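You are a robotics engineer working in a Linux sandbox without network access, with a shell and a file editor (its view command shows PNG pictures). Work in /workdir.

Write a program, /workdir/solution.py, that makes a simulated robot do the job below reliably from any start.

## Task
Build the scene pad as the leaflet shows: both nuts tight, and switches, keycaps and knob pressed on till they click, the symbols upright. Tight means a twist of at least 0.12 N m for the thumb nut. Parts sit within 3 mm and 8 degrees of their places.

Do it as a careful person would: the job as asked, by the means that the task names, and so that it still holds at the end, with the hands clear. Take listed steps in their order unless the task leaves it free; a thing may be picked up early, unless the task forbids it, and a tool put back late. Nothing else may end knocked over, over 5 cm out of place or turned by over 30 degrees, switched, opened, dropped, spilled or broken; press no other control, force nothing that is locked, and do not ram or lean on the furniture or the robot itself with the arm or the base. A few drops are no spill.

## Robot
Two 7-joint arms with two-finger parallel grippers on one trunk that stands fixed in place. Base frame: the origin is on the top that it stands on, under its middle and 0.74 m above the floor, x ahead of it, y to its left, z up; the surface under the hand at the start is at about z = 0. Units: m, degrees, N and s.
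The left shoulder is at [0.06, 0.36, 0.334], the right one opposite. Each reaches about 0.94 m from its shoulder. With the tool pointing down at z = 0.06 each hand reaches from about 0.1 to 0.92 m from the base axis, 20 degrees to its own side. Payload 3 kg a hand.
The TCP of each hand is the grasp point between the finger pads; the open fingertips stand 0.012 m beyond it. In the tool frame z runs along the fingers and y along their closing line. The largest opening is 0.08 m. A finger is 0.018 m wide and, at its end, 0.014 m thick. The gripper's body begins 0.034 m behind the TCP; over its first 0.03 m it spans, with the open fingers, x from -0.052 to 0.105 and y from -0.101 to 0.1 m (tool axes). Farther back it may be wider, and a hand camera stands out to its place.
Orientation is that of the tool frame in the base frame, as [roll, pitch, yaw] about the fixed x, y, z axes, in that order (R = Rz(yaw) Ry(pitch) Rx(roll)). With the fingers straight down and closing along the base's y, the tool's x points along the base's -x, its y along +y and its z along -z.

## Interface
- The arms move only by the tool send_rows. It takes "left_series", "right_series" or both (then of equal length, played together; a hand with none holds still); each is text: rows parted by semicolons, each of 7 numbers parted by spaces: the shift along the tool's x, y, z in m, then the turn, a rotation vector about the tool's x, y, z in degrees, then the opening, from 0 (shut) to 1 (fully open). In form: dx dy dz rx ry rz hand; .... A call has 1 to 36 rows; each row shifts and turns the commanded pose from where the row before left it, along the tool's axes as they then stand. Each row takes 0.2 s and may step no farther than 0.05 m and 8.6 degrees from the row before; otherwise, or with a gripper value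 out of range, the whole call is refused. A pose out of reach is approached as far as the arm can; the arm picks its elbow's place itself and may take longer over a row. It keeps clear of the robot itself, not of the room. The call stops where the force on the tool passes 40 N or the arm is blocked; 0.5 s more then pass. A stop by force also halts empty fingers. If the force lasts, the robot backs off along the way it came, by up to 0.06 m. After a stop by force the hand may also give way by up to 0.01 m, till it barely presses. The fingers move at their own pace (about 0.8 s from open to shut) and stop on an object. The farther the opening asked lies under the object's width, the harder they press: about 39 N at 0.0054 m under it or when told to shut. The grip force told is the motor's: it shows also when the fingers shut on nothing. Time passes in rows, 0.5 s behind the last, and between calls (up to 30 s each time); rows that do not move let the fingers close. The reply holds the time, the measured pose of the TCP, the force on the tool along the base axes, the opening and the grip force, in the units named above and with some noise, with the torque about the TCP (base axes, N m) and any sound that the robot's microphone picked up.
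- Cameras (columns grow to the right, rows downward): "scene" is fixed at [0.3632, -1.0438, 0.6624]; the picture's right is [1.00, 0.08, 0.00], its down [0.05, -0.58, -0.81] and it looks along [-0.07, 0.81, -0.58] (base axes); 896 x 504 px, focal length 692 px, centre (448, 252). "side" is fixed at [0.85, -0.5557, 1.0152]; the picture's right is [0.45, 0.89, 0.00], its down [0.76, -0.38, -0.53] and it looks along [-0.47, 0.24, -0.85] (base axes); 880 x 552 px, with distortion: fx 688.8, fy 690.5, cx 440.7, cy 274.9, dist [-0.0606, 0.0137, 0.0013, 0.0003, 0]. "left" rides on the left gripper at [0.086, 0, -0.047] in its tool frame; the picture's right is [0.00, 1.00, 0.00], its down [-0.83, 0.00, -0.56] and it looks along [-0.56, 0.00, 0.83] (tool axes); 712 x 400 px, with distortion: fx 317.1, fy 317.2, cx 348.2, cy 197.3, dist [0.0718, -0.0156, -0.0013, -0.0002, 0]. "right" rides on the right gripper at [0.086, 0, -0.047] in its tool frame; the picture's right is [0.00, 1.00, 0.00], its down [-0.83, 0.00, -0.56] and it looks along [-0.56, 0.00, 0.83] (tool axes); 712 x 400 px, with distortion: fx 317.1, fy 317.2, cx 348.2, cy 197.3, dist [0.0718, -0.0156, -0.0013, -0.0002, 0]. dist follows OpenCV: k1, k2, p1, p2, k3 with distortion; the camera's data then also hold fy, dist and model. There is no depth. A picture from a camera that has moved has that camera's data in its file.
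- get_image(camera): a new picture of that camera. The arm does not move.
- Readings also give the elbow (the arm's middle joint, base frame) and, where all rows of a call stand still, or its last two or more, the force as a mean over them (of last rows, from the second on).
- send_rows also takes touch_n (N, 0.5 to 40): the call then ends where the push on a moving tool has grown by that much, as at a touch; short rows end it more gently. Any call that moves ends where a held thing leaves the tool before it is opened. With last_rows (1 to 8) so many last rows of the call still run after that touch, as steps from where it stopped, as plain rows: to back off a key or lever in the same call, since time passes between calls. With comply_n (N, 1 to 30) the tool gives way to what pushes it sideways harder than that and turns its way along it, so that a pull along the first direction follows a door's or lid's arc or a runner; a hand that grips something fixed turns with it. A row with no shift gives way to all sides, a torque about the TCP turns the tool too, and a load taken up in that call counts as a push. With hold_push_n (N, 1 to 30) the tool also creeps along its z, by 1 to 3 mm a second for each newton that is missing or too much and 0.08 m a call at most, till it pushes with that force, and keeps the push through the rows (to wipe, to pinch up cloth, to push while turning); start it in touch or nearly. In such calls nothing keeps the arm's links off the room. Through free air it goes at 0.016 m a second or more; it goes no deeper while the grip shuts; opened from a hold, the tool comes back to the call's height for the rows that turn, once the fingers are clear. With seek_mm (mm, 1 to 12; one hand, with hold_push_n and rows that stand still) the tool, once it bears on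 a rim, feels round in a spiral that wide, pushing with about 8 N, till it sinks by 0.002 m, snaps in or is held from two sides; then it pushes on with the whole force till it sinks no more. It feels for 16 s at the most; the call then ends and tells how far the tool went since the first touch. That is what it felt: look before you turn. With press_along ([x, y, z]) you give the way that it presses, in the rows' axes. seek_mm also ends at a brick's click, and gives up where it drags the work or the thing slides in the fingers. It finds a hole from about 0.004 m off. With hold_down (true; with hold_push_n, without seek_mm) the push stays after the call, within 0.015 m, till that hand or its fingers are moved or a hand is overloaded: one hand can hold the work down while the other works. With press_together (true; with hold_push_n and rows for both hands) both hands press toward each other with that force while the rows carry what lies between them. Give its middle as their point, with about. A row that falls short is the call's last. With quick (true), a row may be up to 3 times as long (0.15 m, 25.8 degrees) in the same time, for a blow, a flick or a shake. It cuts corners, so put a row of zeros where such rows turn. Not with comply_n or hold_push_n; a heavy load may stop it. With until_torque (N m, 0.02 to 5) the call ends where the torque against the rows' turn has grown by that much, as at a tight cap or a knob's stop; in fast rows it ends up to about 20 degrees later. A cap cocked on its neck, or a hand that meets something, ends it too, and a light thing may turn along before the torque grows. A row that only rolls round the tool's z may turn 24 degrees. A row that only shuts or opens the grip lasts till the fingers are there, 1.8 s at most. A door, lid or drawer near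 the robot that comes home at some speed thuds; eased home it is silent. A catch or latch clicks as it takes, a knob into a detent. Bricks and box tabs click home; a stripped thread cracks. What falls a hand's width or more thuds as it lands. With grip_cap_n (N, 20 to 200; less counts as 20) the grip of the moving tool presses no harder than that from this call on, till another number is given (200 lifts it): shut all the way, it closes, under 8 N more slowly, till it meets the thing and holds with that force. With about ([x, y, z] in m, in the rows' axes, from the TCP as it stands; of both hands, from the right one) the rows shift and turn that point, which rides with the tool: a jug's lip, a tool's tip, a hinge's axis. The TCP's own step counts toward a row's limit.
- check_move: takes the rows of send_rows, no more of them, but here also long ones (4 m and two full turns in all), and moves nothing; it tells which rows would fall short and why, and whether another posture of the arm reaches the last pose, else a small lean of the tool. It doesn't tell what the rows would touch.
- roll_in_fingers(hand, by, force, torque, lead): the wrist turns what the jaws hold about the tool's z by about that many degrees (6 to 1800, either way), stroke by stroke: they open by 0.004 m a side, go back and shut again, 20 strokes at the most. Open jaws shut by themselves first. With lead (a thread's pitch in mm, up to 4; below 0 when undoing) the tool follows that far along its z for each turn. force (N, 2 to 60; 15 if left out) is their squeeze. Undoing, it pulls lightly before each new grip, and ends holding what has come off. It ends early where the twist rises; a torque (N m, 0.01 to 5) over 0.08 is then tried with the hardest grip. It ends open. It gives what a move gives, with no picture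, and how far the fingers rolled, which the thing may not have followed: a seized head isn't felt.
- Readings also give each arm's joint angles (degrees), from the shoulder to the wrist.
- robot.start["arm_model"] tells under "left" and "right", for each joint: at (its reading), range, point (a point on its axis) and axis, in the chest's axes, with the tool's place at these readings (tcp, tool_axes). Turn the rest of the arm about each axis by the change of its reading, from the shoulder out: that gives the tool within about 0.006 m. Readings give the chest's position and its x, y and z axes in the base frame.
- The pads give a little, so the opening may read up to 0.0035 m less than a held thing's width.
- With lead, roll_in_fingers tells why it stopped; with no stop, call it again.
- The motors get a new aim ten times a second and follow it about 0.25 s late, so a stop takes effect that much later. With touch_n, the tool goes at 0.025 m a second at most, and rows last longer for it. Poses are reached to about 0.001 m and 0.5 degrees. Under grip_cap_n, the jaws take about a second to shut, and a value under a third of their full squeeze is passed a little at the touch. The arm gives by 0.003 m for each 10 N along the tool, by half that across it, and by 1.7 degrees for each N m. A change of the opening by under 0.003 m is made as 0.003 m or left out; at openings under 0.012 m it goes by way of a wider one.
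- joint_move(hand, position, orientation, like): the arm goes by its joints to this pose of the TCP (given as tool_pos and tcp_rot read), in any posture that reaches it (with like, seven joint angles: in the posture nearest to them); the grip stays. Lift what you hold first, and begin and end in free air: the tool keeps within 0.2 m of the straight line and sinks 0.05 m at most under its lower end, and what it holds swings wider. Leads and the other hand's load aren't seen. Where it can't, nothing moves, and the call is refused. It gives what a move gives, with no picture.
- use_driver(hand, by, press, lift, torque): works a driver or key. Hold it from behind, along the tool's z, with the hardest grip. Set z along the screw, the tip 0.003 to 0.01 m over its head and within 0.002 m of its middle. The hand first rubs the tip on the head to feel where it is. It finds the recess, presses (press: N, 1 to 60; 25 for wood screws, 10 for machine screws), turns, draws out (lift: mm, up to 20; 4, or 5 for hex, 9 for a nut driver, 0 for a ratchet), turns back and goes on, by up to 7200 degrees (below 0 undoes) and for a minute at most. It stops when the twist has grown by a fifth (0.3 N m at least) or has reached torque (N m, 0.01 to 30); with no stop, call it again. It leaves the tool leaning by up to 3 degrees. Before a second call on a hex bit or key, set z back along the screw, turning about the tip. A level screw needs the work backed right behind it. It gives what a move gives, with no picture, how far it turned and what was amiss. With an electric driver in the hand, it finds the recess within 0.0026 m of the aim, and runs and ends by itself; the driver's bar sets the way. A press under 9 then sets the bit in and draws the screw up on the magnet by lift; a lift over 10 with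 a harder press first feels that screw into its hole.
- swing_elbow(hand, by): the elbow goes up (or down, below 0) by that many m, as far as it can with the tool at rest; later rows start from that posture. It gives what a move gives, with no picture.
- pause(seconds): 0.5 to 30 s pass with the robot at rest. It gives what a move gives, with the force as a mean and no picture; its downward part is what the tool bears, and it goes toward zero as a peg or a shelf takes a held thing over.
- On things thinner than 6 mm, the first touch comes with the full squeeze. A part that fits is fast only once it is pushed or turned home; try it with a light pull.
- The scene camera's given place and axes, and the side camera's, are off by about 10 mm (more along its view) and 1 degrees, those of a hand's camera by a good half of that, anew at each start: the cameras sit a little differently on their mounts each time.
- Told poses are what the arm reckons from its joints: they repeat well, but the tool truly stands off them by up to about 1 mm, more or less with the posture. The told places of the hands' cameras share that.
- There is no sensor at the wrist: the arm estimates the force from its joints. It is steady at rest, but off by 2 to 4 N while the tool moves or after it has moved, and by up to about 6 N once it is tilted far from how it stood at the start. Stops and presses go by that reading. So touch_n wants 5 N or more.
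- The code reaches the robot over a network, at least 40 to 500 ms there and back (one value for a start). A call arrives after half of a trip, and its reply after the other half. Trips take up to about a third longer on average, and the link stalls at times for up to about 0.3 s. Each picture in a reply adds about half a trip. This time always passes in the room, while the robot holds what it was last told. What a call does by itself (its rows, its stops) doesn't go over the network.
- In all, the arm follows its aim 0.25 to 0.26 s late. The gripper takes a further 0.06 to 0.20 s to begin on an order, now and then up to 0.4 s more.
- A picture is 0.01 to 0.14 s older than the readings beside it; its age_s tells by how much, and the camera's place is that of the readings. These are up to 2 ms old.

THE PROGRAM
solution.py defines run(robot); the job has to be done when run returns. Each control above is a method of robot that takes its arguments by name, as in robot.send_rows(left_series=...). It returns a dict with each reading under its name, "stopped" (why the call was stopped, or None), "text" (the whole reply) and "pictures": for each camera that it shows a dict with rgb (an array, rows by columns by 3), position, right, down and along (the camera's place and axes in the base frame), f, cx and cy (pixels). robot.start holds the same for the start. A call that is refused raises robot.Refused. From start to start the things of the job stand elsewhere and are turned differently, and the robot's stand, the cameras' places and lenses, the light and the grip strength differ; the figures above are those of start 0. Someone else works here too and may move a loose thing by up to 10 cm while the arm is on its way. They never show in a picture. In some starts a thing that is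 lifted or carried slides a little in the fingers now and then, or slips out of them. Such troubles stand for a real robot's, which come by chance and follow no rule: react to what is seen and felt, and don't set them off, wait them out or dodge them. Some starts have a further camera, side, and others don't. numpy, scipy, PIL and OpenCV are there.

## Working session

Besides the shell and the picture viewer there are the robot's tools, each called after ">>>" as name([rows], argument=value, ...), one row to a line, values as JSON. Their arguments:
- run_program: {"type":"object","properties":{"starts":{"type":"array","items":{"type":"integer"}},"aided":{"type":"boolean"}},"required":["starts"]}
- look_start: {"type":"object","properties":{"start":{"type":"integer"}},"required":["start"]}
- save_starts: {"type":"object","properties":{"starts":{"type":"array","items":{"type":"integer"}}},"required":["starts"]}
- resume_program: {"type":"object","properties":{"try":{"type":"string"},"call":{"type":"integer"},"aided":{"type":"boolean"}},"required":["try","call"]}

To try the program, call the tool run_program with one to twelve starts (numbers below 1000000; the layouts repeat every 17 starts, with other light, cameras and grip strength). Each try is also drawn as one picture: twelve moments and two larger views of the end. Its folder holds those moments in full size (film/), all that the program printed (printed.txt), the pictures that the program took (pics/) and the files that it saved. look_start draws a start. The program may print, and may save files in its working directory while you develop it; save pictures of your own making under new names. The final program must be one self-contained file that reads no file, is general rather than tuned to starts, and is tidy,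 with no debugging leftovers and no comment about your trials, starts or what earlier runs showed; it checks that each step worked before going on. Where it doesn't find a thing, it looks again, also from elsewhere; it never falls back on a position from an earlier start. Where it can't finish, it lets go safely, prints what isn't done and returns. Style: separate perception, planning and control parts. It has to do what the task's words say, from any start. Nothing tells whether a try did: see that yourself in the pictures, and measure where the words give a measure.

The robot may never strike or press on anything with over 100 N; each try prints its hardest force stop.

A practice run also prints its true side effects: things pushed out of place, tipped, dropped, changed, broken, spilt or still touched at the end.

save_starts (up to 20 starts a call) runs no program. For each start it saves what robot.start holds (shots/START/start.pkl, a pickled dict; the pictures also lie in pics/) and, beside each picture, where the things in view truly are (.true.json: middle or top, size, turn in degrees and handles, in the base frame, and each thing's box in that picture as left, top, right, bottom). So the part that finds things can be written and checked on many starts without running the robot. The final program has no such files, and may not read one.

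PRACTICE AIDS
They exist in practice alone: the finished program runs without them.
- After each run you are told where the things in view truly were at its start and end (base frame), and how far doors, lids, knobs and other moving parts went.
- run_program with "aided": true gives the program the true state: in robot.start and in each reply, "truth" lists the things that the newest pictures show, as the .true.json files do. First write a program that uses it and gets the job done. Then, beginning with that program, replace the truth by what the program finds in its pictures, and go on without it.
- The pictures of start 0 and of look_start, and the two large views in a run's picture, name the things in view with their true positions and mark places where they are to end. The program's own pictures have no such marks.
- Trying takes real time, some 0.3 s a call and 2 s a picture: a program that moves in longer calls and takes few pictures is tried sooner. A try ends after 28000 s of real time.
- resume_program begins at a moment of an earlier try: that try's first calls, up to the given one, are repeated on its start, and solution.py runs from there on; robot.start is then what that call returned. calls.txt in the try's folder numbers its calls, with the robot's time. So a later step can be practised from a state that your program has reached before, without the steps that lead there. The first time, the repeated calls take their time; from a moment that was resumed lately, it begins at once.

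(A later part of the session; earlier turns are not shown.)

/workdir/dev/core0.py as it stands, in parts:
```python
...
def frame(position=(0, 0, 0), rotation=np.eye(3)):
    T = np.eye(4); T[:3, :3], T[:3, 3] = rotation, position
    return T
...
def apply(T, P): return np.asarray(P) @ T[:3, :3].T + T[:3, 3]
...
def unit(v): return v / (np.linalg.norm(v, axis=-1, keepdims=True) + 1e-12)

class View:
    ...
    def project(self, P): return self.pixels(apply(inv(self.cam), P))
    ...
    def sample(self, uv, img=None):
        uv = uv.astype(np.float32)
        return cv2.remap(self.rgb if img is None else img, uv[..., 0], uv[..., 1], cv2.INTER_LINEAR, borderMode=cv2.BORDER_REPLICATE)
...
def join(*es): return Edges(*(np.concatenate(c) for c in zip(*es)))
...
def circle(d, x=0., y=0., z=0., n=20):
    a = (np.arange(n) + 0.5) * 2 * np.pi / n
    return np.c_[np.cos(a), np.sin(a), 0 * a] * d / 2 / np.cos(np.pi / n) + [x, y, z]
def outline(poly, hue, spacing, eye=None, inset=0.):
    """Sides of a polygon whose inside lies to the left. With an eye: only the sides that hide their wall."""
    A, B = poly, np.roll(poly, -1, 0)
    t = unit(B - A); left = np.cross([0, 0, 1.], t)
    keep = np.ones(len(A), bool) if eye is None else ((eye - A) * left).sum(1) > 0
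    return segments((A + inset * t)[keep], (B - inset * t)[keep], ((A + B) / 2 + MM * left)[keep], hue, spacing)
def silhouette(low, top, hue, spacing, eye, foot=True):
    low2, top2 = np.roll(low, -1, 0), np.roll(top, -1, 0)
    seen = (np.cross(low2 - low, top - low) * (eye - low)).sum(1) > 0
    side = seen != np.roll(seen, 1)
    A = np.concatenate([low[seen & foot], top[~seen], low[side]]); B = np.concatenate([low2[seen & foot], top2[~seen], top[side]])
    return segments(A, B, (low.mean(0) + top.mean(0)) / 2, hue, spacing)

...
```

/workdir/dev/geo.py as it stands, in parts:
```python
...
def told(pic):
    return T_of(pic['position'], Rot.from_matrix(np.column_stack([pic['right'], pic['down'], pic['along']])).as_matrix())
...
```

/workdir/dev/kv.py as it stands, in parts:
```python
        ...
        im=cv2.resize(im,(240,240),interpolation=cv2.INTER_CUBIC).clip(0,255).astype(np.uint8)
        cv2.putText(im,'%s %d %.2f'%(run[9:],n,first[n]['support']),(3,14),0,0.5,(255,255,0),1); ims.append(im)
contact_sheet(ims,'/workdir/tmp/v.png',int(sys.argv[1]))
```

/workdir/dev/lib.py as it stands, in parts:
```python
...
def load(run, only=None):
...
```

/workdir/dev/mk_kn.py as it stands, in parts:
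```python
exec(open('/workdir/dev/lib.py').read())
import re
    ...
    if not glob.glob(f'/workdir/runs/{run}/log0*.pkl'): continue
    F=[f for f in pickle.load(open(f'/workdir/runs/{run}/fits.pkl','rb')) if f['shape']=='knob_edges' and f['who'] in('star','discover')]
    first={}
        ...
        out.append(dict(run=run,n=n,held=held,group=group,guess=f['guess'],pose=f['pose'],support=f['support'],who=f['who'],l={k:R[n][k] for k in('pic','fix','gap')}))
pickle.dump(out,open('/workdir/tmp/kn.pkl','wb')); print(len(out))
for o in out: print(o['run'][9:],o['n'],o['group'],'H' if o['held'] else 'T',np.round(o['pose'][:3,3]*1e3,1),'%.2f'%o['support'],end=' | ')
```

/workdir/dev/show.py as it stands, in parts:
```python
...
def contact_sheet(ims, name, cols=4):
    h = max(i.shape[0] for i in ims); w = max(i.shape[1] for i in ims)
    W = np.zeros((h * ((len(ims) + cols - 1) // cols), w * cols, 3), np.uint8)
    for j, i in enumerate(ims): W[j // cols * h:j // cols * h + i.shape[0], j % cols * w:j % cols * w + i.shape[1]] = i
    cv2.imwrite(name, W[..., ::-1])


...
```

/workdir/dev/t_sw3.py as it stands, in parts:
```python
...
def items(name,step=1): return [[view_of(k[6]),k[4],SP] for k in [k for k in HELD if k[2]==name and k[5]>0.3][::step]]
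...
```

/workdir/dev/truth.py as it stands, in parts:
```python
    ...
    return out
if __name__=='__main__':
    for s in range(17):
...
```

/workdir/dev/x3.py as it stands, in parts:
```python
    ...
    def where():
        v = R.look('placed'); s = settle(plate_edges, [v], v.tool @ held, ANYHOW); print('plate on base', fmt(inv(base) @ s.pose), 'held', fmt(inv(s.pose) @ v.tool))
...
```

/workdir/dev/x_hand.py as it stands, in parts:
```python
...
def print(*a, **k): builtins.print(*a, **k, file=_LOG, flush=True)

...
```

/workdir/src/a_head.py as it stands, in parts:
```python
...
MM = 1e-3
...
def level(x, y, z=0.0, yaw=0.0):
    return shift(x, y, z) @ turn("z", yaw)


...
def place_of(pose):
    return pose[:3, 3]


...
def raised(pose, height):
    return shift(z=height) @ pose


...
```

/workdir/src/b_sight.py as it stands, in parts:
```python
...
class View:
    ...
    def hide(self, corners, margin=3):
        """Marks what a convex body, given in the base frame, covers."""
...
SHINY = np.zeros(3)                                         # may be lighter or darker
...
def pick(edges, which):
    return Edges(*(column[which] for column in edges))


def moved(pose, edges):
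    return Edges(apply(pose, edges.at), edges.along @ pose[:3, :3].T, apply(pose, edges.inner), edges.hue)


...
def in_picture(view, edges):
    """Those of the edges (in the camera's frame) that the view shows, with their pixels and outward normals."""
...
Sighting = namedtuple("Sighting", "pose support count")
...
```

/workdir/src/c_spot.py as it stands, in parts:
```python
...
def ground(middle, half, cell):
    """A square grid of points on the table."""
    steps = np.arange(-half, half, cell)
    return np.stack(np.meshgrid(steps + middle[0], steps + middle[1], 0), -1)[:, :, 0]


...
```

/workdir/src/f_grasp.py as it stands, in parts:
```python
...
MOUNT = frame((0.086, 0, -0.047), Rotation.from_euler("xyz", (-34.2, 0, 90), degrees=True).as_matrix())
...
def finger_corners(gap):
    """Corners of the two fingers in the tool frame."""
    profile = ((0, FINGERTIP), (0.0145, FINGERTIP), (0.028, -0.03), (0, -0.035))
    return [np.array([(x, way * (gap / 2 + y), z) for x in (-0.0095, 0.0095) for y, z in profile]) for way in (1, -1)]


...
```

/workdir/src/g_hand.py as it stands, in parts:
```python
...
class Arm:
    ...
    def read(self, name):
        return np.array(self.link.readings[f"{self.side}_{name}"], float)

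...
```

```bash
cd /workdir; cat > dev/t_kn.py <<'E'
exec(open('/workdir/dev/lib.py').read())
from scipy.ndimage import gaussian_filter, uniform_filter1d
D=pickle.load(open('/workdir/tmp/kn.pkl','rb'))
for o in D:
    l=o['l']; pic=dict(l['pic']); pic['rgb']=cv2.imdecode(pic['rgb'],1)
    v=View(pic,l['fix']); v.tool=v.told@inv(MOUNT)
    for f in finger_corners(l['gap']): v.hide(apply(v.tool,f))
    o['v']=v
P=dict(top=15.3,rim=19.3,side=20,foot=0.3,w=1.3,k=7,floor=2.0,s=1.2,hp=1.5,cell=0.4,blur=0.7,pw=1.0)
def kedges(eye,P):
    rim=outline(circle(P['rim'],z=P['top'],count=72),SHINY,2)
    side=silhouette(circle(P['side'],z=P['foot'],count=72),circle(P['side'],z=P['top']-1,count=72),SHINY,0.85,eye)
    return join(rim,pick(side,side.at[:,2]<(P['top']-1.1)*MM))
def comb(view,guess,reach,P,full=False):
    cell=P['cell']*MM
    offsets=ground((0,0),reach+2*MM,cell)
    middle=apply(guess,(0,0,8*MM))
    slides=(view.project(middle+offsets)-view.project(middle)).reshape(-1,1,2)
    edges=kedges(place_of(inv(guess)@view.camera),P)
    shown,pixels,normals=in_picture(view,moved(inv(view.camera)@guess,edges))
    if shown.sum()<20: return Sighting(guess,0,0)
    smooth=cv2.GaussianBlur(view.rgb,(0,0),P['blur'])
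    steps=np.subtract(*(view.sample(pixels+slides+way*normals,smooth) for way in(-P['w'],P['w']))).reshape(*offsets.shape[:2],-1,3)
    steps=uniform_filter1d(steps,P['k'],axis=2)
    if P['hp']: steps=steps-gaussian_filter(steps,(P['hp']/P['cell'],)*2+(0,0))
    m=norm(steps,axis=-1)
    pk=m/(gaussian_filter(m,(P['s']/P['cell'],)*2+(0,))+P['floor'])
    sc=(pk**P['pw']).mean(-1)
    sc=sc-np.median(sc)
    sc2=np.where(np.abs(offsets).max(-1)>reach,-1,sc)
    i,j=np.unravel_index(sc2.argmax(),sc.shape)
    w=np.maximum(sc[i-1:i+2,j-1:j+2]-0.6*sc[i,j],0)
    off=(offsets[i-1:i+2,j-1:j+2]*w[...,None]).sum((0,1))/max(w.sum(),1e-9)
    s=Sighting(frame(off)@guess,sc[i,j],shown.sum())
    return (s,sc) if full else s
def fit(o,P):
    g=o['guess'] if o['held'] else level(*place_of(o['guess'])[:2],0,0)
    s=comb(o['v'],g,(2 if o['held'] else 12 if o['who']=='discover' else 5)*MM,P)
    return comb(o['v'],s.pose,1*MM,P)._replace(support=s.support) if o['who']=='discover' else s
def evaluate(P,verbose=False):
    G={}
    for o in D:
        if o['held'] or (o['run'].endswith('26') and o['n']<60): continue
        o['new']=fit(o,P); G.setdefault((o['run'],o['group']),[]).append(o)
    E=[];S=[]
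    for k,g in G.items():
        p=np.array([place_of(o['new'].pose)[:2] for o in g])*1e3; e=norm(p-np.median(p,0),axis=1); E+=list(e); S+=[o['new'].support for o in g]
        if verbose: print(k[0][9:],np.round(np.median(p,0),1),' '.join('(%.1f %.1f %.2f)'%(*d,o['new'].support) for d,o in zip(p-np.median(p,0),g)))
    neg=[fit(o,P).support for o in D if o['run'].endswith('26') and o['n']<60]
    E=np.array(E); return 'err med %.2f p90 %.2f max %.2f  sup min %.2f p10 %.2f med %.2f'%(np.median(E),np.percentile(E,90),E.max(),min(S),np.percentile(S,10),np.median(S))+' neg '+str(np.round(neg,2))
if __name__=='__main__':
    t=time.time(); print(evaluate(P,True),time.time()-t)
E
python dev/t_kn.py
```

```text
12 [363.1  31.6] (-0.1 -0.1 0.59) (-0.2 -0.0 0.56) (0.2 -0.4 0.74) (-0.1 0.0 0.62) (0.1 0.6 0.52) (1.1 0.3 0.86)
14 [ 262. -460.] (0.2 0.1 0.88) (0.0 -0.1 0.67) (-0.0 0.5 0.43) (0.5 -2.0 1.17) (-0.5 -0.3 0.67) (-0.0 0.7 0.48)
14 [ 373.4 -195.2] (-0.0 1.1 0.67) (0.0 0.0 0.65) (0.3 -0.1 0.53)
18 [64.5 51.9] (0.3 0.1 1.03) (-0.9 -1.1 0.78) (0.0 0.0 1.18)
18 [242.8  54.9] (0.0 -0.0 0.89) (0.0 0.0 0.86) (-0.1 0.1 0.63)
19 [ 210.6 -336.7] (0.4 0.2 0.60) (0.0 0.0 0.86) (-1.2 -1.0 0.67)
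19 [373.9 -73.4] (-0.2 -0.3 0.72) (0.6 0.4 0.66) (0.0 0.0 0.61)
20 [ 73.8 -92.7] (0.4 -0.7 0.79) (0.0 0.0 0.70) (-0.7 0.9 0.66)
22 [ 459.1 -295.2] (-0.0 -0.4 0.64) (0.0 0.2 0.55) (0.3 0.2 0.54) (0.3 0.0 0.52) (-0.1 -0.3 0.53)
23 [ 363.1 -166.2] (0.2 0.0 0.83) (0.0 0.1 0.79) (-0.7 -0.8 0.68)
23 [ 378.  -176.3] (-0.3 0.0 0.89) (0.0 0.2 0.76) (1.8 -1.4 0.59)
24 [ 192.  -254.6] (0.0 0.0 0.68) (0.6 0.3 0.77) (-0.4 -1.5 0.60)
25 [197.6 105.8] (0.0 0.0 0.76) (0.0 -0.0 0.55) (0.4 0.0 0.58) (-0.3 -0.2 0.74) (-0.1 -0.4 0.49) (-0.0 0.1 0.60)
26 [154.5 -74.2] (-0.1 0.0 0.71) (0.0 0.0 0.71) (1.2 -0.0 0.78)
err med 0.33 p90 1.19 max 2.30  sup min 0.43 p10 0.53 med 0.67 neg [0.36 0.36 0.24 0.32] 2.9787168502807617
```

```bash
cd /workdir; cat > dev/t_kn2.py <<'E'
exec(open('/workdir/dev/t_kn.py').read().split("if __name__")[0])
def show(keys,P,cols=5,size=330):
    ims=[]
    for o in D:
        if (int(o['run'][9:]),o['n']) not in keys: continue
        s=fit(o,P); v=o['v']; p=s.pose
        c=v.project(apply(p,(0,0,0.009))); d=norm(place_of(v.camera)-place_of(p)); h=int(0.019*317/d)
        im=cv2.getRectSubPix(v.rgb,(2*h,2*h),tuple(map(float,c)))
        im=cv2.resize(im,(size,size),interpolation=cv2.INTER_CUBIC); lo,hi=np.percentile(im,[1,90]); im=((im-lo)/(hi-lo)*200+20).clip(0,255).astype(np.uint8)
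        e=kedges(place_of(inv(p)@v.camera),P)
        for q in ((v.project(apply(p,e.at))-c)*size/2/h+size/2-0.5)[::3]: cv2.circle(im,tuple(np.round(q).astype(int)),1,(0,255,0),-1)
        cv2.putText(im,'%s %d %.2f'%(o['run'][9:],o['n'],s.support),(3,14),0,0.5,(255,255,0),1); ims.append(im)
    contact_sheet(ims,'/workdir/tmp/v.png',cols)
if __name__=='__main__':
    show({(12,78),(14,76),(18,58),(18,59),(19,59),(20,57),(23,84),(23,93),(24,69),(26,62),(22,73),(22,74),(18,60),(26,65),(14,86)},P)
E
python dev/t_kn2.py
```

```text
(no output)
```

View /workdir/tmp/v.png

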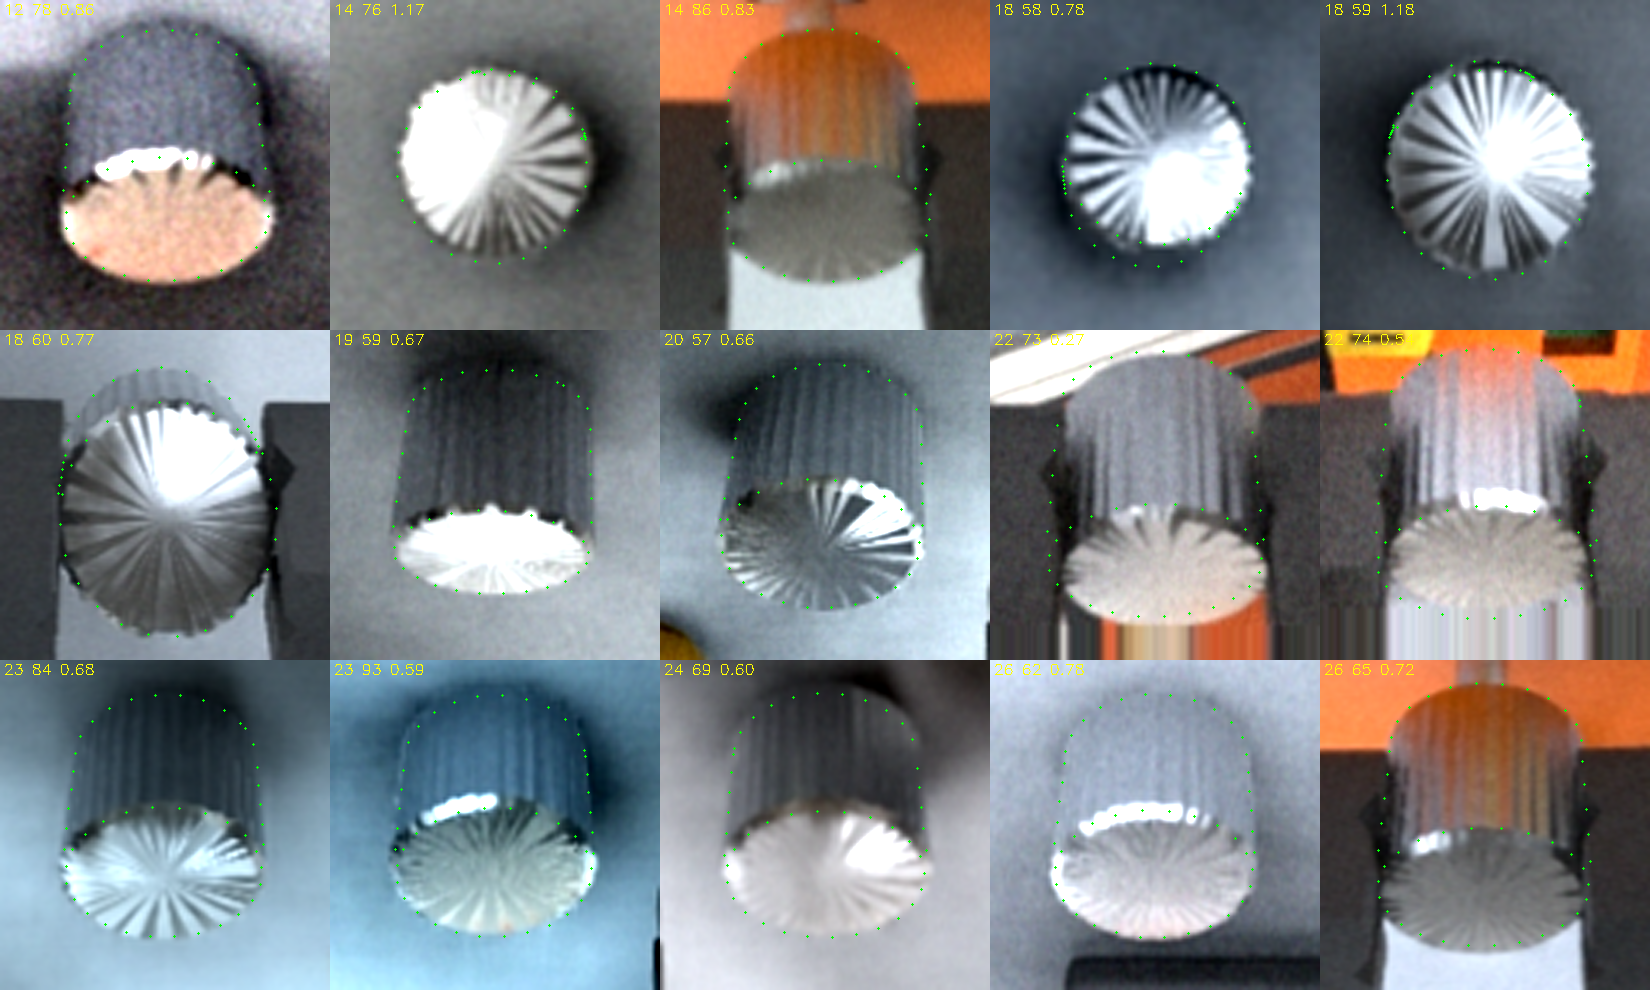

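```bash
cd /workdir; cat > dev/t_kn3.py <<'E'
exec(open('/workdir/dev/t_kn.py').read().split("if __name__")[0])
T=[o for o in D if not o['held'] and not(o['run'].endswith('26') and o['n']<60)]
H=[o for o in D if o['held'] and o['support']>0.8]
for o in T+H: o['ref']=fit(o,P).pose
def tot(P): return [np.mean([comb(o['v'],o['ref'],1.2*MM,P).support for o in S]) for S in(T,H)]
P['cell']=0.3
for it in range(2):
    for k,vals in (('top',(14.5,15,15.5,16,16.5)),('rim',(18.4,18.8,19.2,19.6,20)),('side',(18.8,19.2,19.6,20)),('foot',(-1,-0.5,0,0.5))):
        r=[tot({**P,k:x}) for x in vals]; print(k,vals,np.round(r,3).T.tolist()); P[k]=vals[int(np.argmax(np.sum(r,1)))]
print(P); print(evaluate(P,True))
E
python dev/t_kn3.py
```

```text
top (14.5, 15, 15.5, 16, 16.5) [[0.5149999856948853, 0.5320000052452087, 0.5360000133514404, 0.5210000276565552, 0.4779999852180481], [0.5419999957084656, 0.7360000014305115, 0.7649999856948853, 0.7799999713897705, 0.6359999775886536]]
rim (18.4, 18.8, 19.2, 19.6, 20) [[0.5699999928474426, 0.5429999828338623, 0.5180000066757202, 0.5410000085830688, 0.5410000085830688], [0.9990000128746033, 0.9440000057220459, 0.8199999928474426, 0.718999981880188, 0.7170000076293945]]
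side (18.8, 19.2, 19.6, 20) [[0.4880000054836273, 0.5170000195503235, 0.5490000247955322, 0.5699999928474426], [0.6399999856948853, 0.7960000038146973, 0.9300000071525574, 0.9990000128746033]]
foot (-1, -0.5, 0, 0.5) [[0.5479999780654907, 0.5580000281333923, 0.5709999799728394, 0.5630000233650208], [0.5529999732971191, 0.7639999985694885, 1.0169999599456787, 0.9279999732971191]]
top (14.5, 15, 15.5, 16, 16.5) [[0.4519999921321869, 0.5009999871253967, 0.5540000200271606, 0.5709999799728394, 0.5429999828338623], [0.7459999918937683, 0.5759999752044678, 0.777999997138977, 1.0169999599456787, 0.6230000257492065]]
rim (18.4, 18.8, 19.2, 19.6, 20) [[0.5709999799728394, 0.5410000085830688, 0.5070000290870667, 0.5289999842643738, 0.5320000052452087], [1.0169999599456787, 0.9200000166893005, 0.7279999852180481, 0.5820000171661377, 0.5569999814033508]]
side (18.8, 19.2, 19.6, 20) [[0.5009999871253967, 0.5320000052452087, 0.5609999895095825, 0.5709999799728394], [0.8379999995231628, 0.9599999785423279, 1.0230000019073486, 1.0169999599456787]]
foot (-1, -0.5, 0, 0.5) [[0.5479999780654907, 0.5580000281333923, 0.5709999799728394, 0.5630000233650208], [0.5529999732971191, 0.7639999985694885, 1.0169999599456787, 0.9279999732971191]]
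{'top': 16, 'rim': 18.4, 'side': 20, 'foot': 0, 'w': 1.3, 'k': 7, 'floor': 2.0, 's': 1.2, 'hp': 1.5, 'cell': 0.3, 'blur': 0.7, 'pw': 1.0}
12 [363.5  31.3] (-0.4 0.1 0.53) (-0.3 -0.1 0.55) (0.0 -0.2 0.94) (-0.0 -0.1 0.62) (0.4 0.9 0.60) (0.7 0.7 0.80)
14 [ 261.8 -460. ] (0.5 -0.3 0.76) (0.1 0.3 0.51) (-0.1 0.7 0.50) (0.8 -1.8 0.97) (-0.9 -0.8 0.48) (-0.2 1.0 0.56)
14 [ 373.7 -195.6] (-1.1 0.8 0.59) (0.0 -0.1 0.55) (0.1 0.0 0.60)
18 [64.6 51.6] (0.0 0.0 0.91) (-0.6 -0.0 0.65) (0.2 0.6 0.88)
18 [242.5  55. ] (-0.1 0.0 0.78) (0.0 -0.1 0.78) (0.0 0.2 0.77)
19 [ 210.6 -336.9] (0.0 -0.0 0.68) (0.3 0.4 1.00) (-0.1 0.0 1.00)
19 [374.4 -72.6] (0.0 0.0 0.80) (0.0 0.2 0.83) (-0.2 -0.0 0.80)
20 [ 73.3 -92.7] (1.1 -1.1 0.70) (0.0 0.0 0.61) (-0.2 0.9 0.79)
22 [ 459.7 -295.5] (-0.0 0.7 0.72) (0.0 -0.1 0.55) (0.0 0.2 0.43) (0.4 0.0 0.54) (-0.5 -0.0 0.62)
23 [ 362.9 -166.5] (0.4 0.0 0.79) (0.0 0.4 0.98) (-0.7 -0.3 0.82)
23 [ 378.5 -176.7] (-0.6 0.0 0.76) (0.0 0.4 0.66) (0.3 -0.6 0.64)
24 [ 192.1 -254.3] (-0.0 0.0 0.85) (0.5 0.2 0.68) (0.0 -0.8 0.93)
25 [198.  105.9] (0.1 0.4 0.69) (0.5 0.2 0.60) (-0.1 -0.2 0.61) (-0.2 0.0 0.71) (0.1 -0.7 0.46) (-0.3 -0.0 0.76)
26 [154.8 -74.1] (-0.2 -0.6 0.57) (0.0 0.1 0.69) (0.6 0.0 0.86)
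err med 0.40 p90 0.99 max 1.93  sup min 0.43 p10 0.54 med 0.69 neg [0.38 0.39 0.27 0.35]
```

```bash
cd /workdir; cat > dev/t_kn3.py <<'E'
exec(open('/workdir/dev/t_kn.py').read().split("if __name__")[0])
P.update(top=16,rim=18.4,side=20,foot=0,cell=0.3,ch=15.2,both=0)
def kedges(eye,P):
    top=outline(circle(P['rim'],z=P['top'],count=66),SHINY,2)
    side=silhouette(circle(P['side'],z=P['foot'],count=72),circle(P['side'],z=P['ch'],count=72),SHINY,0.85,eye)
    sets=[top,pick(side,side.at[:,2]<(P['ch']-0.1)*MM)]
    if P['both']:
        r=outline(circle(P['side'],z=P['ch'],count=72),SHINY,2); sets.append(pick(r,r.at[:,:2]@unit(eye[:2])>0))
    return join(*sets)
T=[o for o in D if not o['held'] and not(o['run'].endswith('26') and o['n']<60)]
H=[o for o in D if o['held'] and o['support']>0.8]
for o in T+H: o['ref']=fit(o,P).pose
def tot(P): return [float(np.mean([comb(o['v'],o['ref'],1.2*MM,P).support for o in S])) for S in(T,H)]
for k,vals in (('rim',(17.6,18,18.4,18.8)),('top',(15.8,16,16.2)),('side',(19.6,19.8,20,20.2)),('both',(0,1))):
    r=[tot({**P,k:x}) for x in vals]; print(k,vals,np.round(r,2).T.tolist()); P[k]=vals[int(np.argmax(np.sum(r,1)))]
print(P); print(evaluate(P))
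for k,vals in (('w',(0.8,1.8)),('k',(3,11,15)),('floor',(0.5,1,4)),('s',(0.8,2)),('hp',(0,1,3)),('blur',(0.4,1.1)),('pw',(0.5,1.5)),('cell',(0.4,0.5))):
    for x in vals: print(k,x,evaluate({**P,k:x}))
E
python dev/t_kn3.py
```

```text
rim (17.6, 18, 18.4, 18.8) [[0.52, 0.57, 0.58, 0.55], [0.91, 1.02, 1.04, 0.96]]
top (15.8, 16, 16.2) [[0.58, 0.58, 0.58], [1.02, 1.04, 0.95]]
side (19.6, 19.8, 20, 20.2) [[0.57, 0.58, 0.58, 0.57], [1.05, 1.06, 1.04, 1.0]]
both (0, 1) [[0.58, 0.56], [1.06, 1.02]]
{'top': 16, 'rim': 18.4, 'side': 19.8, 'foot': 0, 'w': 1.3, 'k': 7, 'floor': 2.0, 's': 1.2, 'hp': 1.5, 'cell': 0.3, 'blur': 0.7, 'pw': 1.0, 'ch': 15.2, 'both': 0}
err med 0.37 p90 0.87 max 2.01  sup min 0.41 p10 0.53 med 0.71 neg [0.4  0.41 0.28 0.33]
w 0.8 err med 0.31 p90 0.85 max 1.81  sup min 0.43 p10 0.55 med 0.77 neg [0.36 0.42 0.29 0.33]
w 1.8 err med 0.46 p90 1.25 max 1.70  sup min 0.41 p10 0.47 med 0.64 neg [0.42 0.37 0.24 0.35]
k 3 err med 0.39 p90 0.90 max 1.76  sup min 0.32 p10 0.47 med 0.62 neg [0.38 0.36 0.23 0.27]
k 11 err med 0.35 p90 1.21 max 1.87  sup min 0.49 p10 0.54 med 0.78 neg [0.41 0.51 0.33 0.36]
k 15 err med 0.42 p90 1.15 max 1.71  sup min 0.52 p10 0.55 med 0.83 neg [0.45 0.53 0.4  0.4 ]
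floor 0.5 err med 0.41 p90 0.89 max 1.98  sup min 0.37 p10 0.52 med 0.68 neg [0.5  0.43 0.3  0.32]
floor 1 err med 0.38 p90 0.88 max 1.99  sup min 0.40 p10 0.54 med 0.70 neg [0.45 0.43 0.29 0.34]
floor 4 err med 0.40 p90 0.85 max 2.02  sup min 0.40 p10 0.49 med 0.68 neg [0.34 0.36 0.25 0.31]
s 0.8 err med 0.43 p90 0.87 max 1.79  sup min 0.35 p10 0.44 med 0.59 neg [0.33 0.33 0.22 0.29]
s 2 err med 0.35 p90 0.85 max 2.03  sup min 0.54 p10 0.71 med 0.97 neg [0.48 0.52 0.37 0.44]
hp 0 err med 0.45 p90 1.09 max 3.48  sup min 0.28 p10 0.37 med 0.56 neg [0.44 0.31 0.21 0.28]
hp 1 err med 0.33 p90 0.86 max 1.76  sup min 0.43 p10 0.54 med 0.73 neg [0.38 0.39 0.29 0.33]
hp 3 err med 0.41 p90 1.24 max 1.51  sup min 0.41 p10 0.47 med 0.65 neg [0.49 0.41 0.24 0.36]
blur 0.4 err med 0.32 p90 0.91 max 1.75  sup min 0.43 p10 0.55 med 0.76 neg [0.41 0.45 0.31 0.35]
blur 1.1 err med 0.42 p90 1.24 max 1.44  sup min 0.41 p10 0.48 med 0.67 neg [0.4  0.36 0.24 0.35]
pw 0.5 err med 0.43 p90 0.88 max 1.83  sup min 0.25 p10 0.30 med 0.41 neg [0.24 0.23 0.16 0.2 ]
pw 1.5 err med 0.41 p90 0.86 max 2.14  sup min 0.57 p10 0.73 med 1.01 neg [0.59 0.58 0.41 0.49]
cell 0.4 err med 0.35 p90 0.87 max 1.92  sup min 0.40 p10 0.53 med 0.70 neg [0.39 0.42 0.27 0.32]
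cell 0.5 err med 0.35 p90 0.95 max 1.90  sup min 0.41 p10 0.52 med 0.70 neg [0.39 0.4  0.28 0.31]
```

```bash
cd /workdir; cat > dev/t_kn4.py <<'E'
exec(open('/workdir/dev/t_kn3.py').read().split("for o in T+H")[0])
P.update(side=19.8,w=0.9,hp=1.2,blur=0.6,s=1.6,floor=3,cell=0.4,rim=18.3)
rng=np.random.default_rng(0); N=[]
for o in T:
    if o['who']=='discover':
        for k in range(5):
            a=rng.uniform(0,6.28); r=rng.uniform(0.045,0.08)
            N.append((o,level(*(place_of(o['pose'])[:2]+r*np.array([np.cos(a),np.sin(a)])))))
def ev(P):
    neg=np.array([comb(o['v'],g,12*MM,P).support for o,g in N]); print(evaluate(P),'| rnd',np.round(np.percentile(neg,[50,90,97,100]),2)); 
if __name__=='__main__':
  ev(P)
  for k,vals in (('pw',(0.3,0.6)),('k',(4,)),('floor',(6,))):
    for x in vals: print(k,x,end=' '); ev({**P,k:x})
  for o in D:
    if not o['held']: continue
    v=o['v']; g=o['guess']
    r=[comb(v,raised(g,-d*MM),2.5*MM,P) for d in (-4,-2,0,2,4,6)]
    print(o['run'][9:],o['n'],' '.join('%.2f(%.1f %.1f %.1f)'%(s.support,*(1e3*place_of(inv(v.tool)@s.pose))) for s in r))
E
python dev/t_kn4.py
```

```text
err med 0.33 p90 0.79 max 1.85  sup min 0.44 p10 0.60 med 0.83 neg [0.35 0.44 0.32 0.37] | rnd [0.18 0.4  0.5  0.73]
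pw 0.3 err med 0.34 p90 0.86 max 1.87  sup min 0.20 p10 0.24 med 0.33 neg [0.15 0.17 0.12 0.15] | rnd [0.09 0.17 0.21 0.28]
pw 0.6 err med 0.34 p90 0.83 max 1.77  sup min 0.33 p10 0.41 med 0.57 neg [0.25 0.3  0.21 0.24] | rnd [0.14 0.28 0.34 0.49]
k 4 err med 0.30 p90 0.84 max 1.78  sup min 0.38 p10 0.55 med 0.77 neg [0.36 0.4  0.26 0.32] | rnd [0.16 0.36 0.45 0.66]
floor 6 err med 0.34 p90 0.84 max 1.99  sup min 0.37 p10 0.45 med 0.66 neg [0.27 0.35 0.25 0.32] | rnd [0.14 0.34 0.44 0.6 ]
14 79 0.21(2.3 -1.8 9.5) 0.67(2.1 -0.0 11.5) 1.21(-0.7 -0.3 13.5) 0.54(-2.3 -1.0 15.5) 0.23(-2.9 1.3 17.5) 0.21(-1.5 -1.7 19.5)
14 80 0.39(-1.7 1.0 9.5) 0.36(0.7 0.7 11.5) 0.61(-0.7 -0.4 13.5) 0.44(-1.9 0.2 15.5) 0.20(-4.0 0.7 17.5) 0.26(0.8 -2.1 19.5)
14 84 0.31(3.9 -1.0 12.9) 0.71(2.9 -0.2 14.9) 1.19(0.4 0.1 16.9) 0.96(-2.2 0.5 18.9) 0.47(-2.8 0.7 20.9) 0.17(-2.7 0.6 22.9)
14 85 0.14(-2.6 2.0 12.9) 0.56(2.6 -0.0 14.9) 1.28(0.6 0.2 16.9) 1.07(-2.4 0.5 18.9) 0.33(-2.5 0.6 20.9) 0.20(-2.5 0.3 22.9)
14 86 0.27(3.9 -2.3 12.9) 0.59(2.6 -0.1 14.9) 1.08(0.5 0.2 16.9) 0.46(-0.5 -0.2 18.9) 0.23(1.1 -2.2 20.9) 0.11(-0.9 -1.7 22.9)
14 87 0.20(3.1 -3.0 12.9) 0.65(3.6 0.2 14.9) 0.84(0.5 0.3 16.9) 0.33(-0.6 -0.0 18.9) 0.23(-1.1 0.5 20.9) 0.22(1.2 1.7 22.9)
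18 60 0.74(-5.2 -0.5 11.7) 1.14(-6.9 0.1 12.9) 1.35(-8.6 0.3 14.0) 1.08(-10.2 0.3 15.3) 1.07(-11.9 0.6 16.4) 0.91(-13.5 0.8 17.7)
18 61 1.19(-5.3 0.1 11.7) 1.33(-7.0 -0.0 12.8) 1.34(-8.6 0.1 14.0) 1.28(-10.3 0.3 15.2) 0.94(-12.0 0.4 16.3) 0.85(-14.0 1.2 17.2)
18 65 0.16(2.0 -1.7 12.8) 0.77(1.8 -0.2 14.8) 1.27(-0.7 -0.1 16.8) 0.57(-2.0 -0.4 18.8) 0.26(-2.7 1.1 20.8) 0.21(0.4 2.2 22.8)
18 66 0.29(2.9 0.6 12.8) 0.80(2.0 -0.4 14.8) 1.30(-0.7 0.1 16.8) 0.52(-3.2 0.4 18.8) 0.21(1.1 -0.2 20.8) 0.23(0.2 2.3 22.8)
18 67 0.32(-0.3 -2.3 12.8) 0.78(2.9 -0.1 14.8) 1.07(-0.7 0.1 16.8) 0.41(-1.8 -0.0 18.8) 0.18(-1.0 2.6 20.8) 0.17(-2.6 -0.4 22.8)
18 68 0.17(2.2 -1.2 12.8) 0.98(2.8 -0.2 14.8) 1.23(-0.7 -0.0 16.8) 0.57(-3.8 0.1 18.8) 0.30(-1.1 2.7 20.8) 0.38(0.2 2.2 22.8)
19 60 0.32(-1.2 2.1 11.5) 0.31(1.9 1.0 12.9) 1.20(1.0 -0.6 15.1) 0.57(-1.8 0.1 17.7) 0.21(-0.5 0.9 19.5) 0.24(-0.1 -1.3 21.4)
19 61 0.30(-0.4 1.6 11.3) 0.32(4.8 -0.9 12.2) 1.07(1.0 -0.5 15.1) 0.32(3.2 -2.3 16.7) 0.35(5.1 -0.3 18.3) 0.56(0.2 -1.4 21.4)
19 65 0.31(1.6 0.8 12.8) 0.73(2.3 -0.2 14.8) 1.61(-0.4 -0.6 16.9) 0.77(-1.6 -0.5 18.9) 0.23(1.6 -0.9 20.8) 0.28(-2.3 -0.4 22.9)
19 66 0.31(-0.7 0.5 12.9) 0.68(2.4 -0.5 14.8) 1.49(-0.4 -0.6 16.9) 0.78(-3.0 -0.8 18.9) 0.25(-1.0 1.6 20.9) 0.25(2.3 0.5 22.8)
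19 67 0.34(-0.5 0.2 12.9) 0.56(2.0 0.3 14.9) 1.65(-0.4 -0.5 16.9) 0.80(-3.0 -0.9 18.8) 0.19(1.8 -1.3 20.9) 0.27(-1.4 -3.4 22.8)
19 68 0.41(0.7 0.4 12.8) 0.53(1.9 0.3 14.8) 1.19(-0.5 -0.5 16.9) 0.51(-3.2 -1.0 18.9) 0.34(-0.5 -3.3 20.8) 0.31(-0.5 -2.1 22.8)
20 58 0.24(2.5 1.2 12.7) 0.77(3.3 -0.3 14.7) 1.43(-0.2 -0.1 16.7) 0.87(-2.5 -0.3 18.7) 0.17(3.3 -0.9 20.8) 0.34(2.7 -0.3 22.7)
20 59 0.28(2.9 1.3 12.8) 0.84(2.2 0.1 14.8) 1.43(-0.4 -0.1 16.7) 0.48(-2.6 -0.4 18.7) 0.33(-0.9 2.6 20.7) 0.17(-2.0 1.4 22.7)
20 60 0.21(2.8 1.2 12.8) 0.70(2.2 0.3 14.8) 1.36(-0.4 -0.0 16.7) 0.63(-2.8 -0.4 18.7) 0.23(-1.7 -2.1 20.7) 0.14(-2.6 0.9 22.7)
20 61 0.25(-1.0 1.0 12.7) 0.74(2.2 0.6 14.7) 1.45(-0.4 0.0 16.7) 0.73(-2.9 -0.4 18.7) 0.23(-2.9 0.5 20.7) 0.16(0.7 2.2 22.7)
20 62 0.29(1.2 1.0 12.7) 0.57(2.0 0.9 14.7) 1.15(-0.4 0.0 16.7) 0.50(-2.9 -0.5 18.7) 0.20(-1.9 2.0 20.7) 0.28(0.2 -3.1 22.8)
22 73 0.69(1.5 -0.0 13.0) 0.70(-0.9 0.8 14.9) 0.84(-3.6 -0.5 16.9) 0.33(1.9 0.7 19.0) 0.30(0.6 -2.7 21.0) 0.19(0.6 0.8 23.0)
22 74 0.23(-0.5 1.7 10.0) 0.44(3.0 -0.4 11.9) 0.53(-0.1 -0.2 14.0) 0.29(0.1 0.1 16.0) 0.13(-1.9 2.3 18.0) 0.17(1.2 0.7 19.9)
22 75 0.34(5.6 -0.6 10.0) 0.40(3.0 -1.8 12.0) 0.47(4.2 -1.2 14.0) 0.32(0.3 -1.4 16.0) 0.22(5.2 -0.6 18.0) 0.21(5.1 -2.4 20.0)
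22 76 0.48(5.5 -0.3 10.0) 0.38(2.6 1.6 11.9) 0.49(3.8 0.7 14.0) 0.20(1.3 1.8 15.9) 0.23(5.3 -0.6 18.0) 0.17(5.7 2.6 20.0)
22 77 0.98(5.4 -0.2 10.0) 1.02(2.5 -0.3 11.9) 0.56(1.3 -0.1 13.9) 0.12(1.3 -1.4 15.9) 0.26(3.9 -1.1 18.0) 0.24(0.8 -0.1 19.9)
23 85 0.28(3.9 1.1 12.3) 0.62(3.3 -0.2 14.3) 1.32(1.1 -0.5 16.3) 0.84(-2.2 -1.0 18.3) 0.80(-2.9 -0.5 20.3) 0.20(2.4 1.8 22.3)
23 86 0.24(4.3 0.8 12.3) 0.88(3.9 -1.2 14.3) 1.87(1.1 -0.5 16.3) 0.67(-1.1 -0.5 18.3) 0.29(-1.0 0.5 20.3) 0.27(3.3 -1.2 22.3)
23 87 0.40(2.7 -2.2 12.3) 0.77(3.9 -1.4 14.3) 1.56(1.1 -0.5 16.3) 0.47(-0.0 -1.0 18.3) 0.26(0.9 -1.3 20.3) 0.17(4.2 -2.9 22.3)
23 88 0.34(4.3 0.6 12.3) 0.85(3.4 -0.3 14.3) 1.48(1.1 -0.5 16.3) 0.63(0.1 -0.6 18.3) 0.22(4.2 -2.3 20.3) 0.25(2.3 -2.6 22.3)
23 89 0.69(4.4 0.7 12.3) 0.85(3.3 -0.5 14.3) 1.62(1.1 -0.5 16.3) 0.80(-1.3 -0.7 18.3) 0.28(-1.2 -0.7 20.3) 0.20(2.5 -3.0 22.3)
23 94 0.32(3.4 1.2 12.2) 0.81(2.7 -0.3 14.2) 1.44(0.5 -0.5 16.2) 1.02(-2.3 -0.4 18.2) 0.52(-3.3 -0.8 20.2) 0.17(-3.1 -0.5 22.2)
23 95 0.30(3.6 0.6 12.2) 0.81(3.4 -1.2 14.2) 1.68(0.5 -0.4 16.2) 0.63(-0.7 -1.1 18.2) 0.32(-1.7 -0.3 20.2) 0.23(0.7 -2.0 22.2)
23 96 0.49(3.4 -1.2 12.2) 0.72(3.3 -1.3 14.2) 1.45(0.5 -0.5 16.2) 0.52(-0.9 -1.2 18.2) 0.22(-1.3 0.4 20.2) 0.32(-1.0 -1.2 22.2)
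23 97 0.42(3.7 0.7 12.2) 0.81(2.8 -0.2 14.2) 1.31(0.6 -0.4 16.2) 0.65(-1.1 0.5 18.2) 0.22(-1.5 0.2 20.2) 0.25(2.8 -2.5 22.2)
23 98 0.52(4.1 0.3 12.2) 0.75(4.0 -0.6 14.2) 1.34(0.5 -0.6 16.2) 0.60(-2.1 -0.9 18.2) 0.25(-2.1 -1.0 20.2) 0.21(1.8 -2.7 22.2)
24 70 0.08(2.5 -0.9 12.9) 0.43(3.8 0.5 14.9) 1.18(1.3 0.0 16.9) 0.74(-1.3 0.1 18.9) 0.38(-2.5 -1.1 20.9) 0.19(1.8 0.0 22.9)
24 71 0.24(-0.8 -2.1 12.9) 0.87(3.6 -0.1 14.9) 1.30(1.2 0.0 16.9) 0.73(-1.2 0.2 18.9) 0.27(-0.5 0.1 20.9) 0.28(2.3 -1.7 22.9)
24 72 0.28(4.6 0.4 12.9) 0.70(3.6 -0.1 14.9) 1.27(1.2 -0.0 16.9) 0.50(0.1 0.4 18.9) 0.19(2.5 -1.4 20.9) 0.18(0.2 -1.2 22.9)
24 73 0.30(4.4 0.7 12.9) 0.62(4.7 -0.4 14.9) 0.99(1.1 -0.0 16.9) 0.33(-0.0 0.3 18.9) 0.28(1.2 -2.8 20.9) 0.25(2.2 -2.0 22.9)
26 63 0.27(3.5 1.2 13.0) 0.60(2.1 -0.0 15.0) 0.96(-0.9 -0.4 17.1) 0.21(-1.7 0.7 19.1) 0.30(2.8 2.4 21.0) 0.22(1.7 -0.7 23.0)
26 64 0.27(-2.1 0.6 13.1) 0.63(1.6 -0.2 15.0) 1.65(-0.9 -0.3 17.1) 1.05(-3.4 -0.5 19.1) 0.20(-3.7 -0.9 21.1) 0.20(-3.5 -0.6 23.1)
26 65 0.19(1.1 -3.0 13.0) 0.56(1.1 0.7 15.1) 1.65(-1.0 -0.3 17.1) 0.91(-3.4 -0.5 19.0) 0.20(-3.9 -1.0 21.0) 0.22(-0.9 -0.0 23.1)
26 66 0.26(-2.7 0.8 13.1) 0.62(1.8 -0.6 15.1) 1.58(-1.1 -0.4 17.1) 0.73(-3.5 -0.6 19.0) 0.19(0.8 0.4 21.1) 0.19(-1.7 0.5 23.1)
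26 67 0.27(-2.0 0.6 13.1) 0.55(0.9 0.7 15.1) 1.45(-1.2 -0.3 17.1) 0.78(-3.6 -0.6 19.1) 0.19(-4.2 -0.9 21.1) 0.13(-1.5 1.8 23.0)
26 68 0.22(0.6 0.9 13.1) 0.51(1.1 0.9 15.1) 1.42(-1.2 -0.3 17.1) 0.82(-3.6 -0.6 19.1) 0.18(-4.0 -1.1 21.0) 0.17(-1.5 1.0 23.1)
26 69 0.22(1.7 -3.0 13.1) 0.76(1.8 -0.6 15.1) 1.60(-1.2 -0.4 17.1) 0.66(-3.5 -0.5 19.0) 0.17(0.0 -0.7 21.1) 0.17(-1.8 0.6 23.1)
26 70 0.25(-2.2 0.6 13.0) 0.56(0.6 0.7 15.0) 1.43(-1.2 -0.3 17.1) 0.76(-3.6 -0.6 19.1) 0.23(-4.3 -0.9 21.1) 0.19(-1.6 1.1 23.0)
26 71 0.23(-3.1 1.1 13.1) 0.74(1.8 -0.6 15.1) 1.54(-1.2 -0.4 17.1) 0.60(-3.5 -0.5 19.1) 0.15(0.8 1.5 21.1) 0.19(-1.4 1.7 23.1)
26 72 0.28(-1.6 0.6 13.0) 0.56(0.6 0.7 15.0) 1.39(-1.2 -0.3 17.1) 0.78(-3.6 -0.6 19.1) 0.25(-0.6 -0.5 21.1) 0.17(-3.1 -0.3 23.1)
26 73 0.22(-3.1 1.0 13.1) 0.75(1.8 -0.6 15.1) 1.57(-1.2 -0.4 17.1) 0.61(-3.5 -0.5 19.1) 0.19(-0.0 -0.6 21.1) 0.14(-2.8 0.3 23.1)
26 74 0.21(-3.3 1.1 13.1) 0.58(1.4 -1.7 15.0) 1.50(-1.3 -0.3 17.1) 0.89(-3.7 -0.6 19.1) 0.13(-3.8 -1.2 21.1) 0.21(-1.0 -0.3 23.1)
26 75 0.33(-3.1 1.1 13.1) 0.52(1.7 -1.3 15.0) 1.25(-1.3 -0.3 17.1) 0.36(-2.8 -1.4 19.1) 0.23(-1.4 -3.1 21.0) 0.23(-0.1 -2.2 23.0)
```

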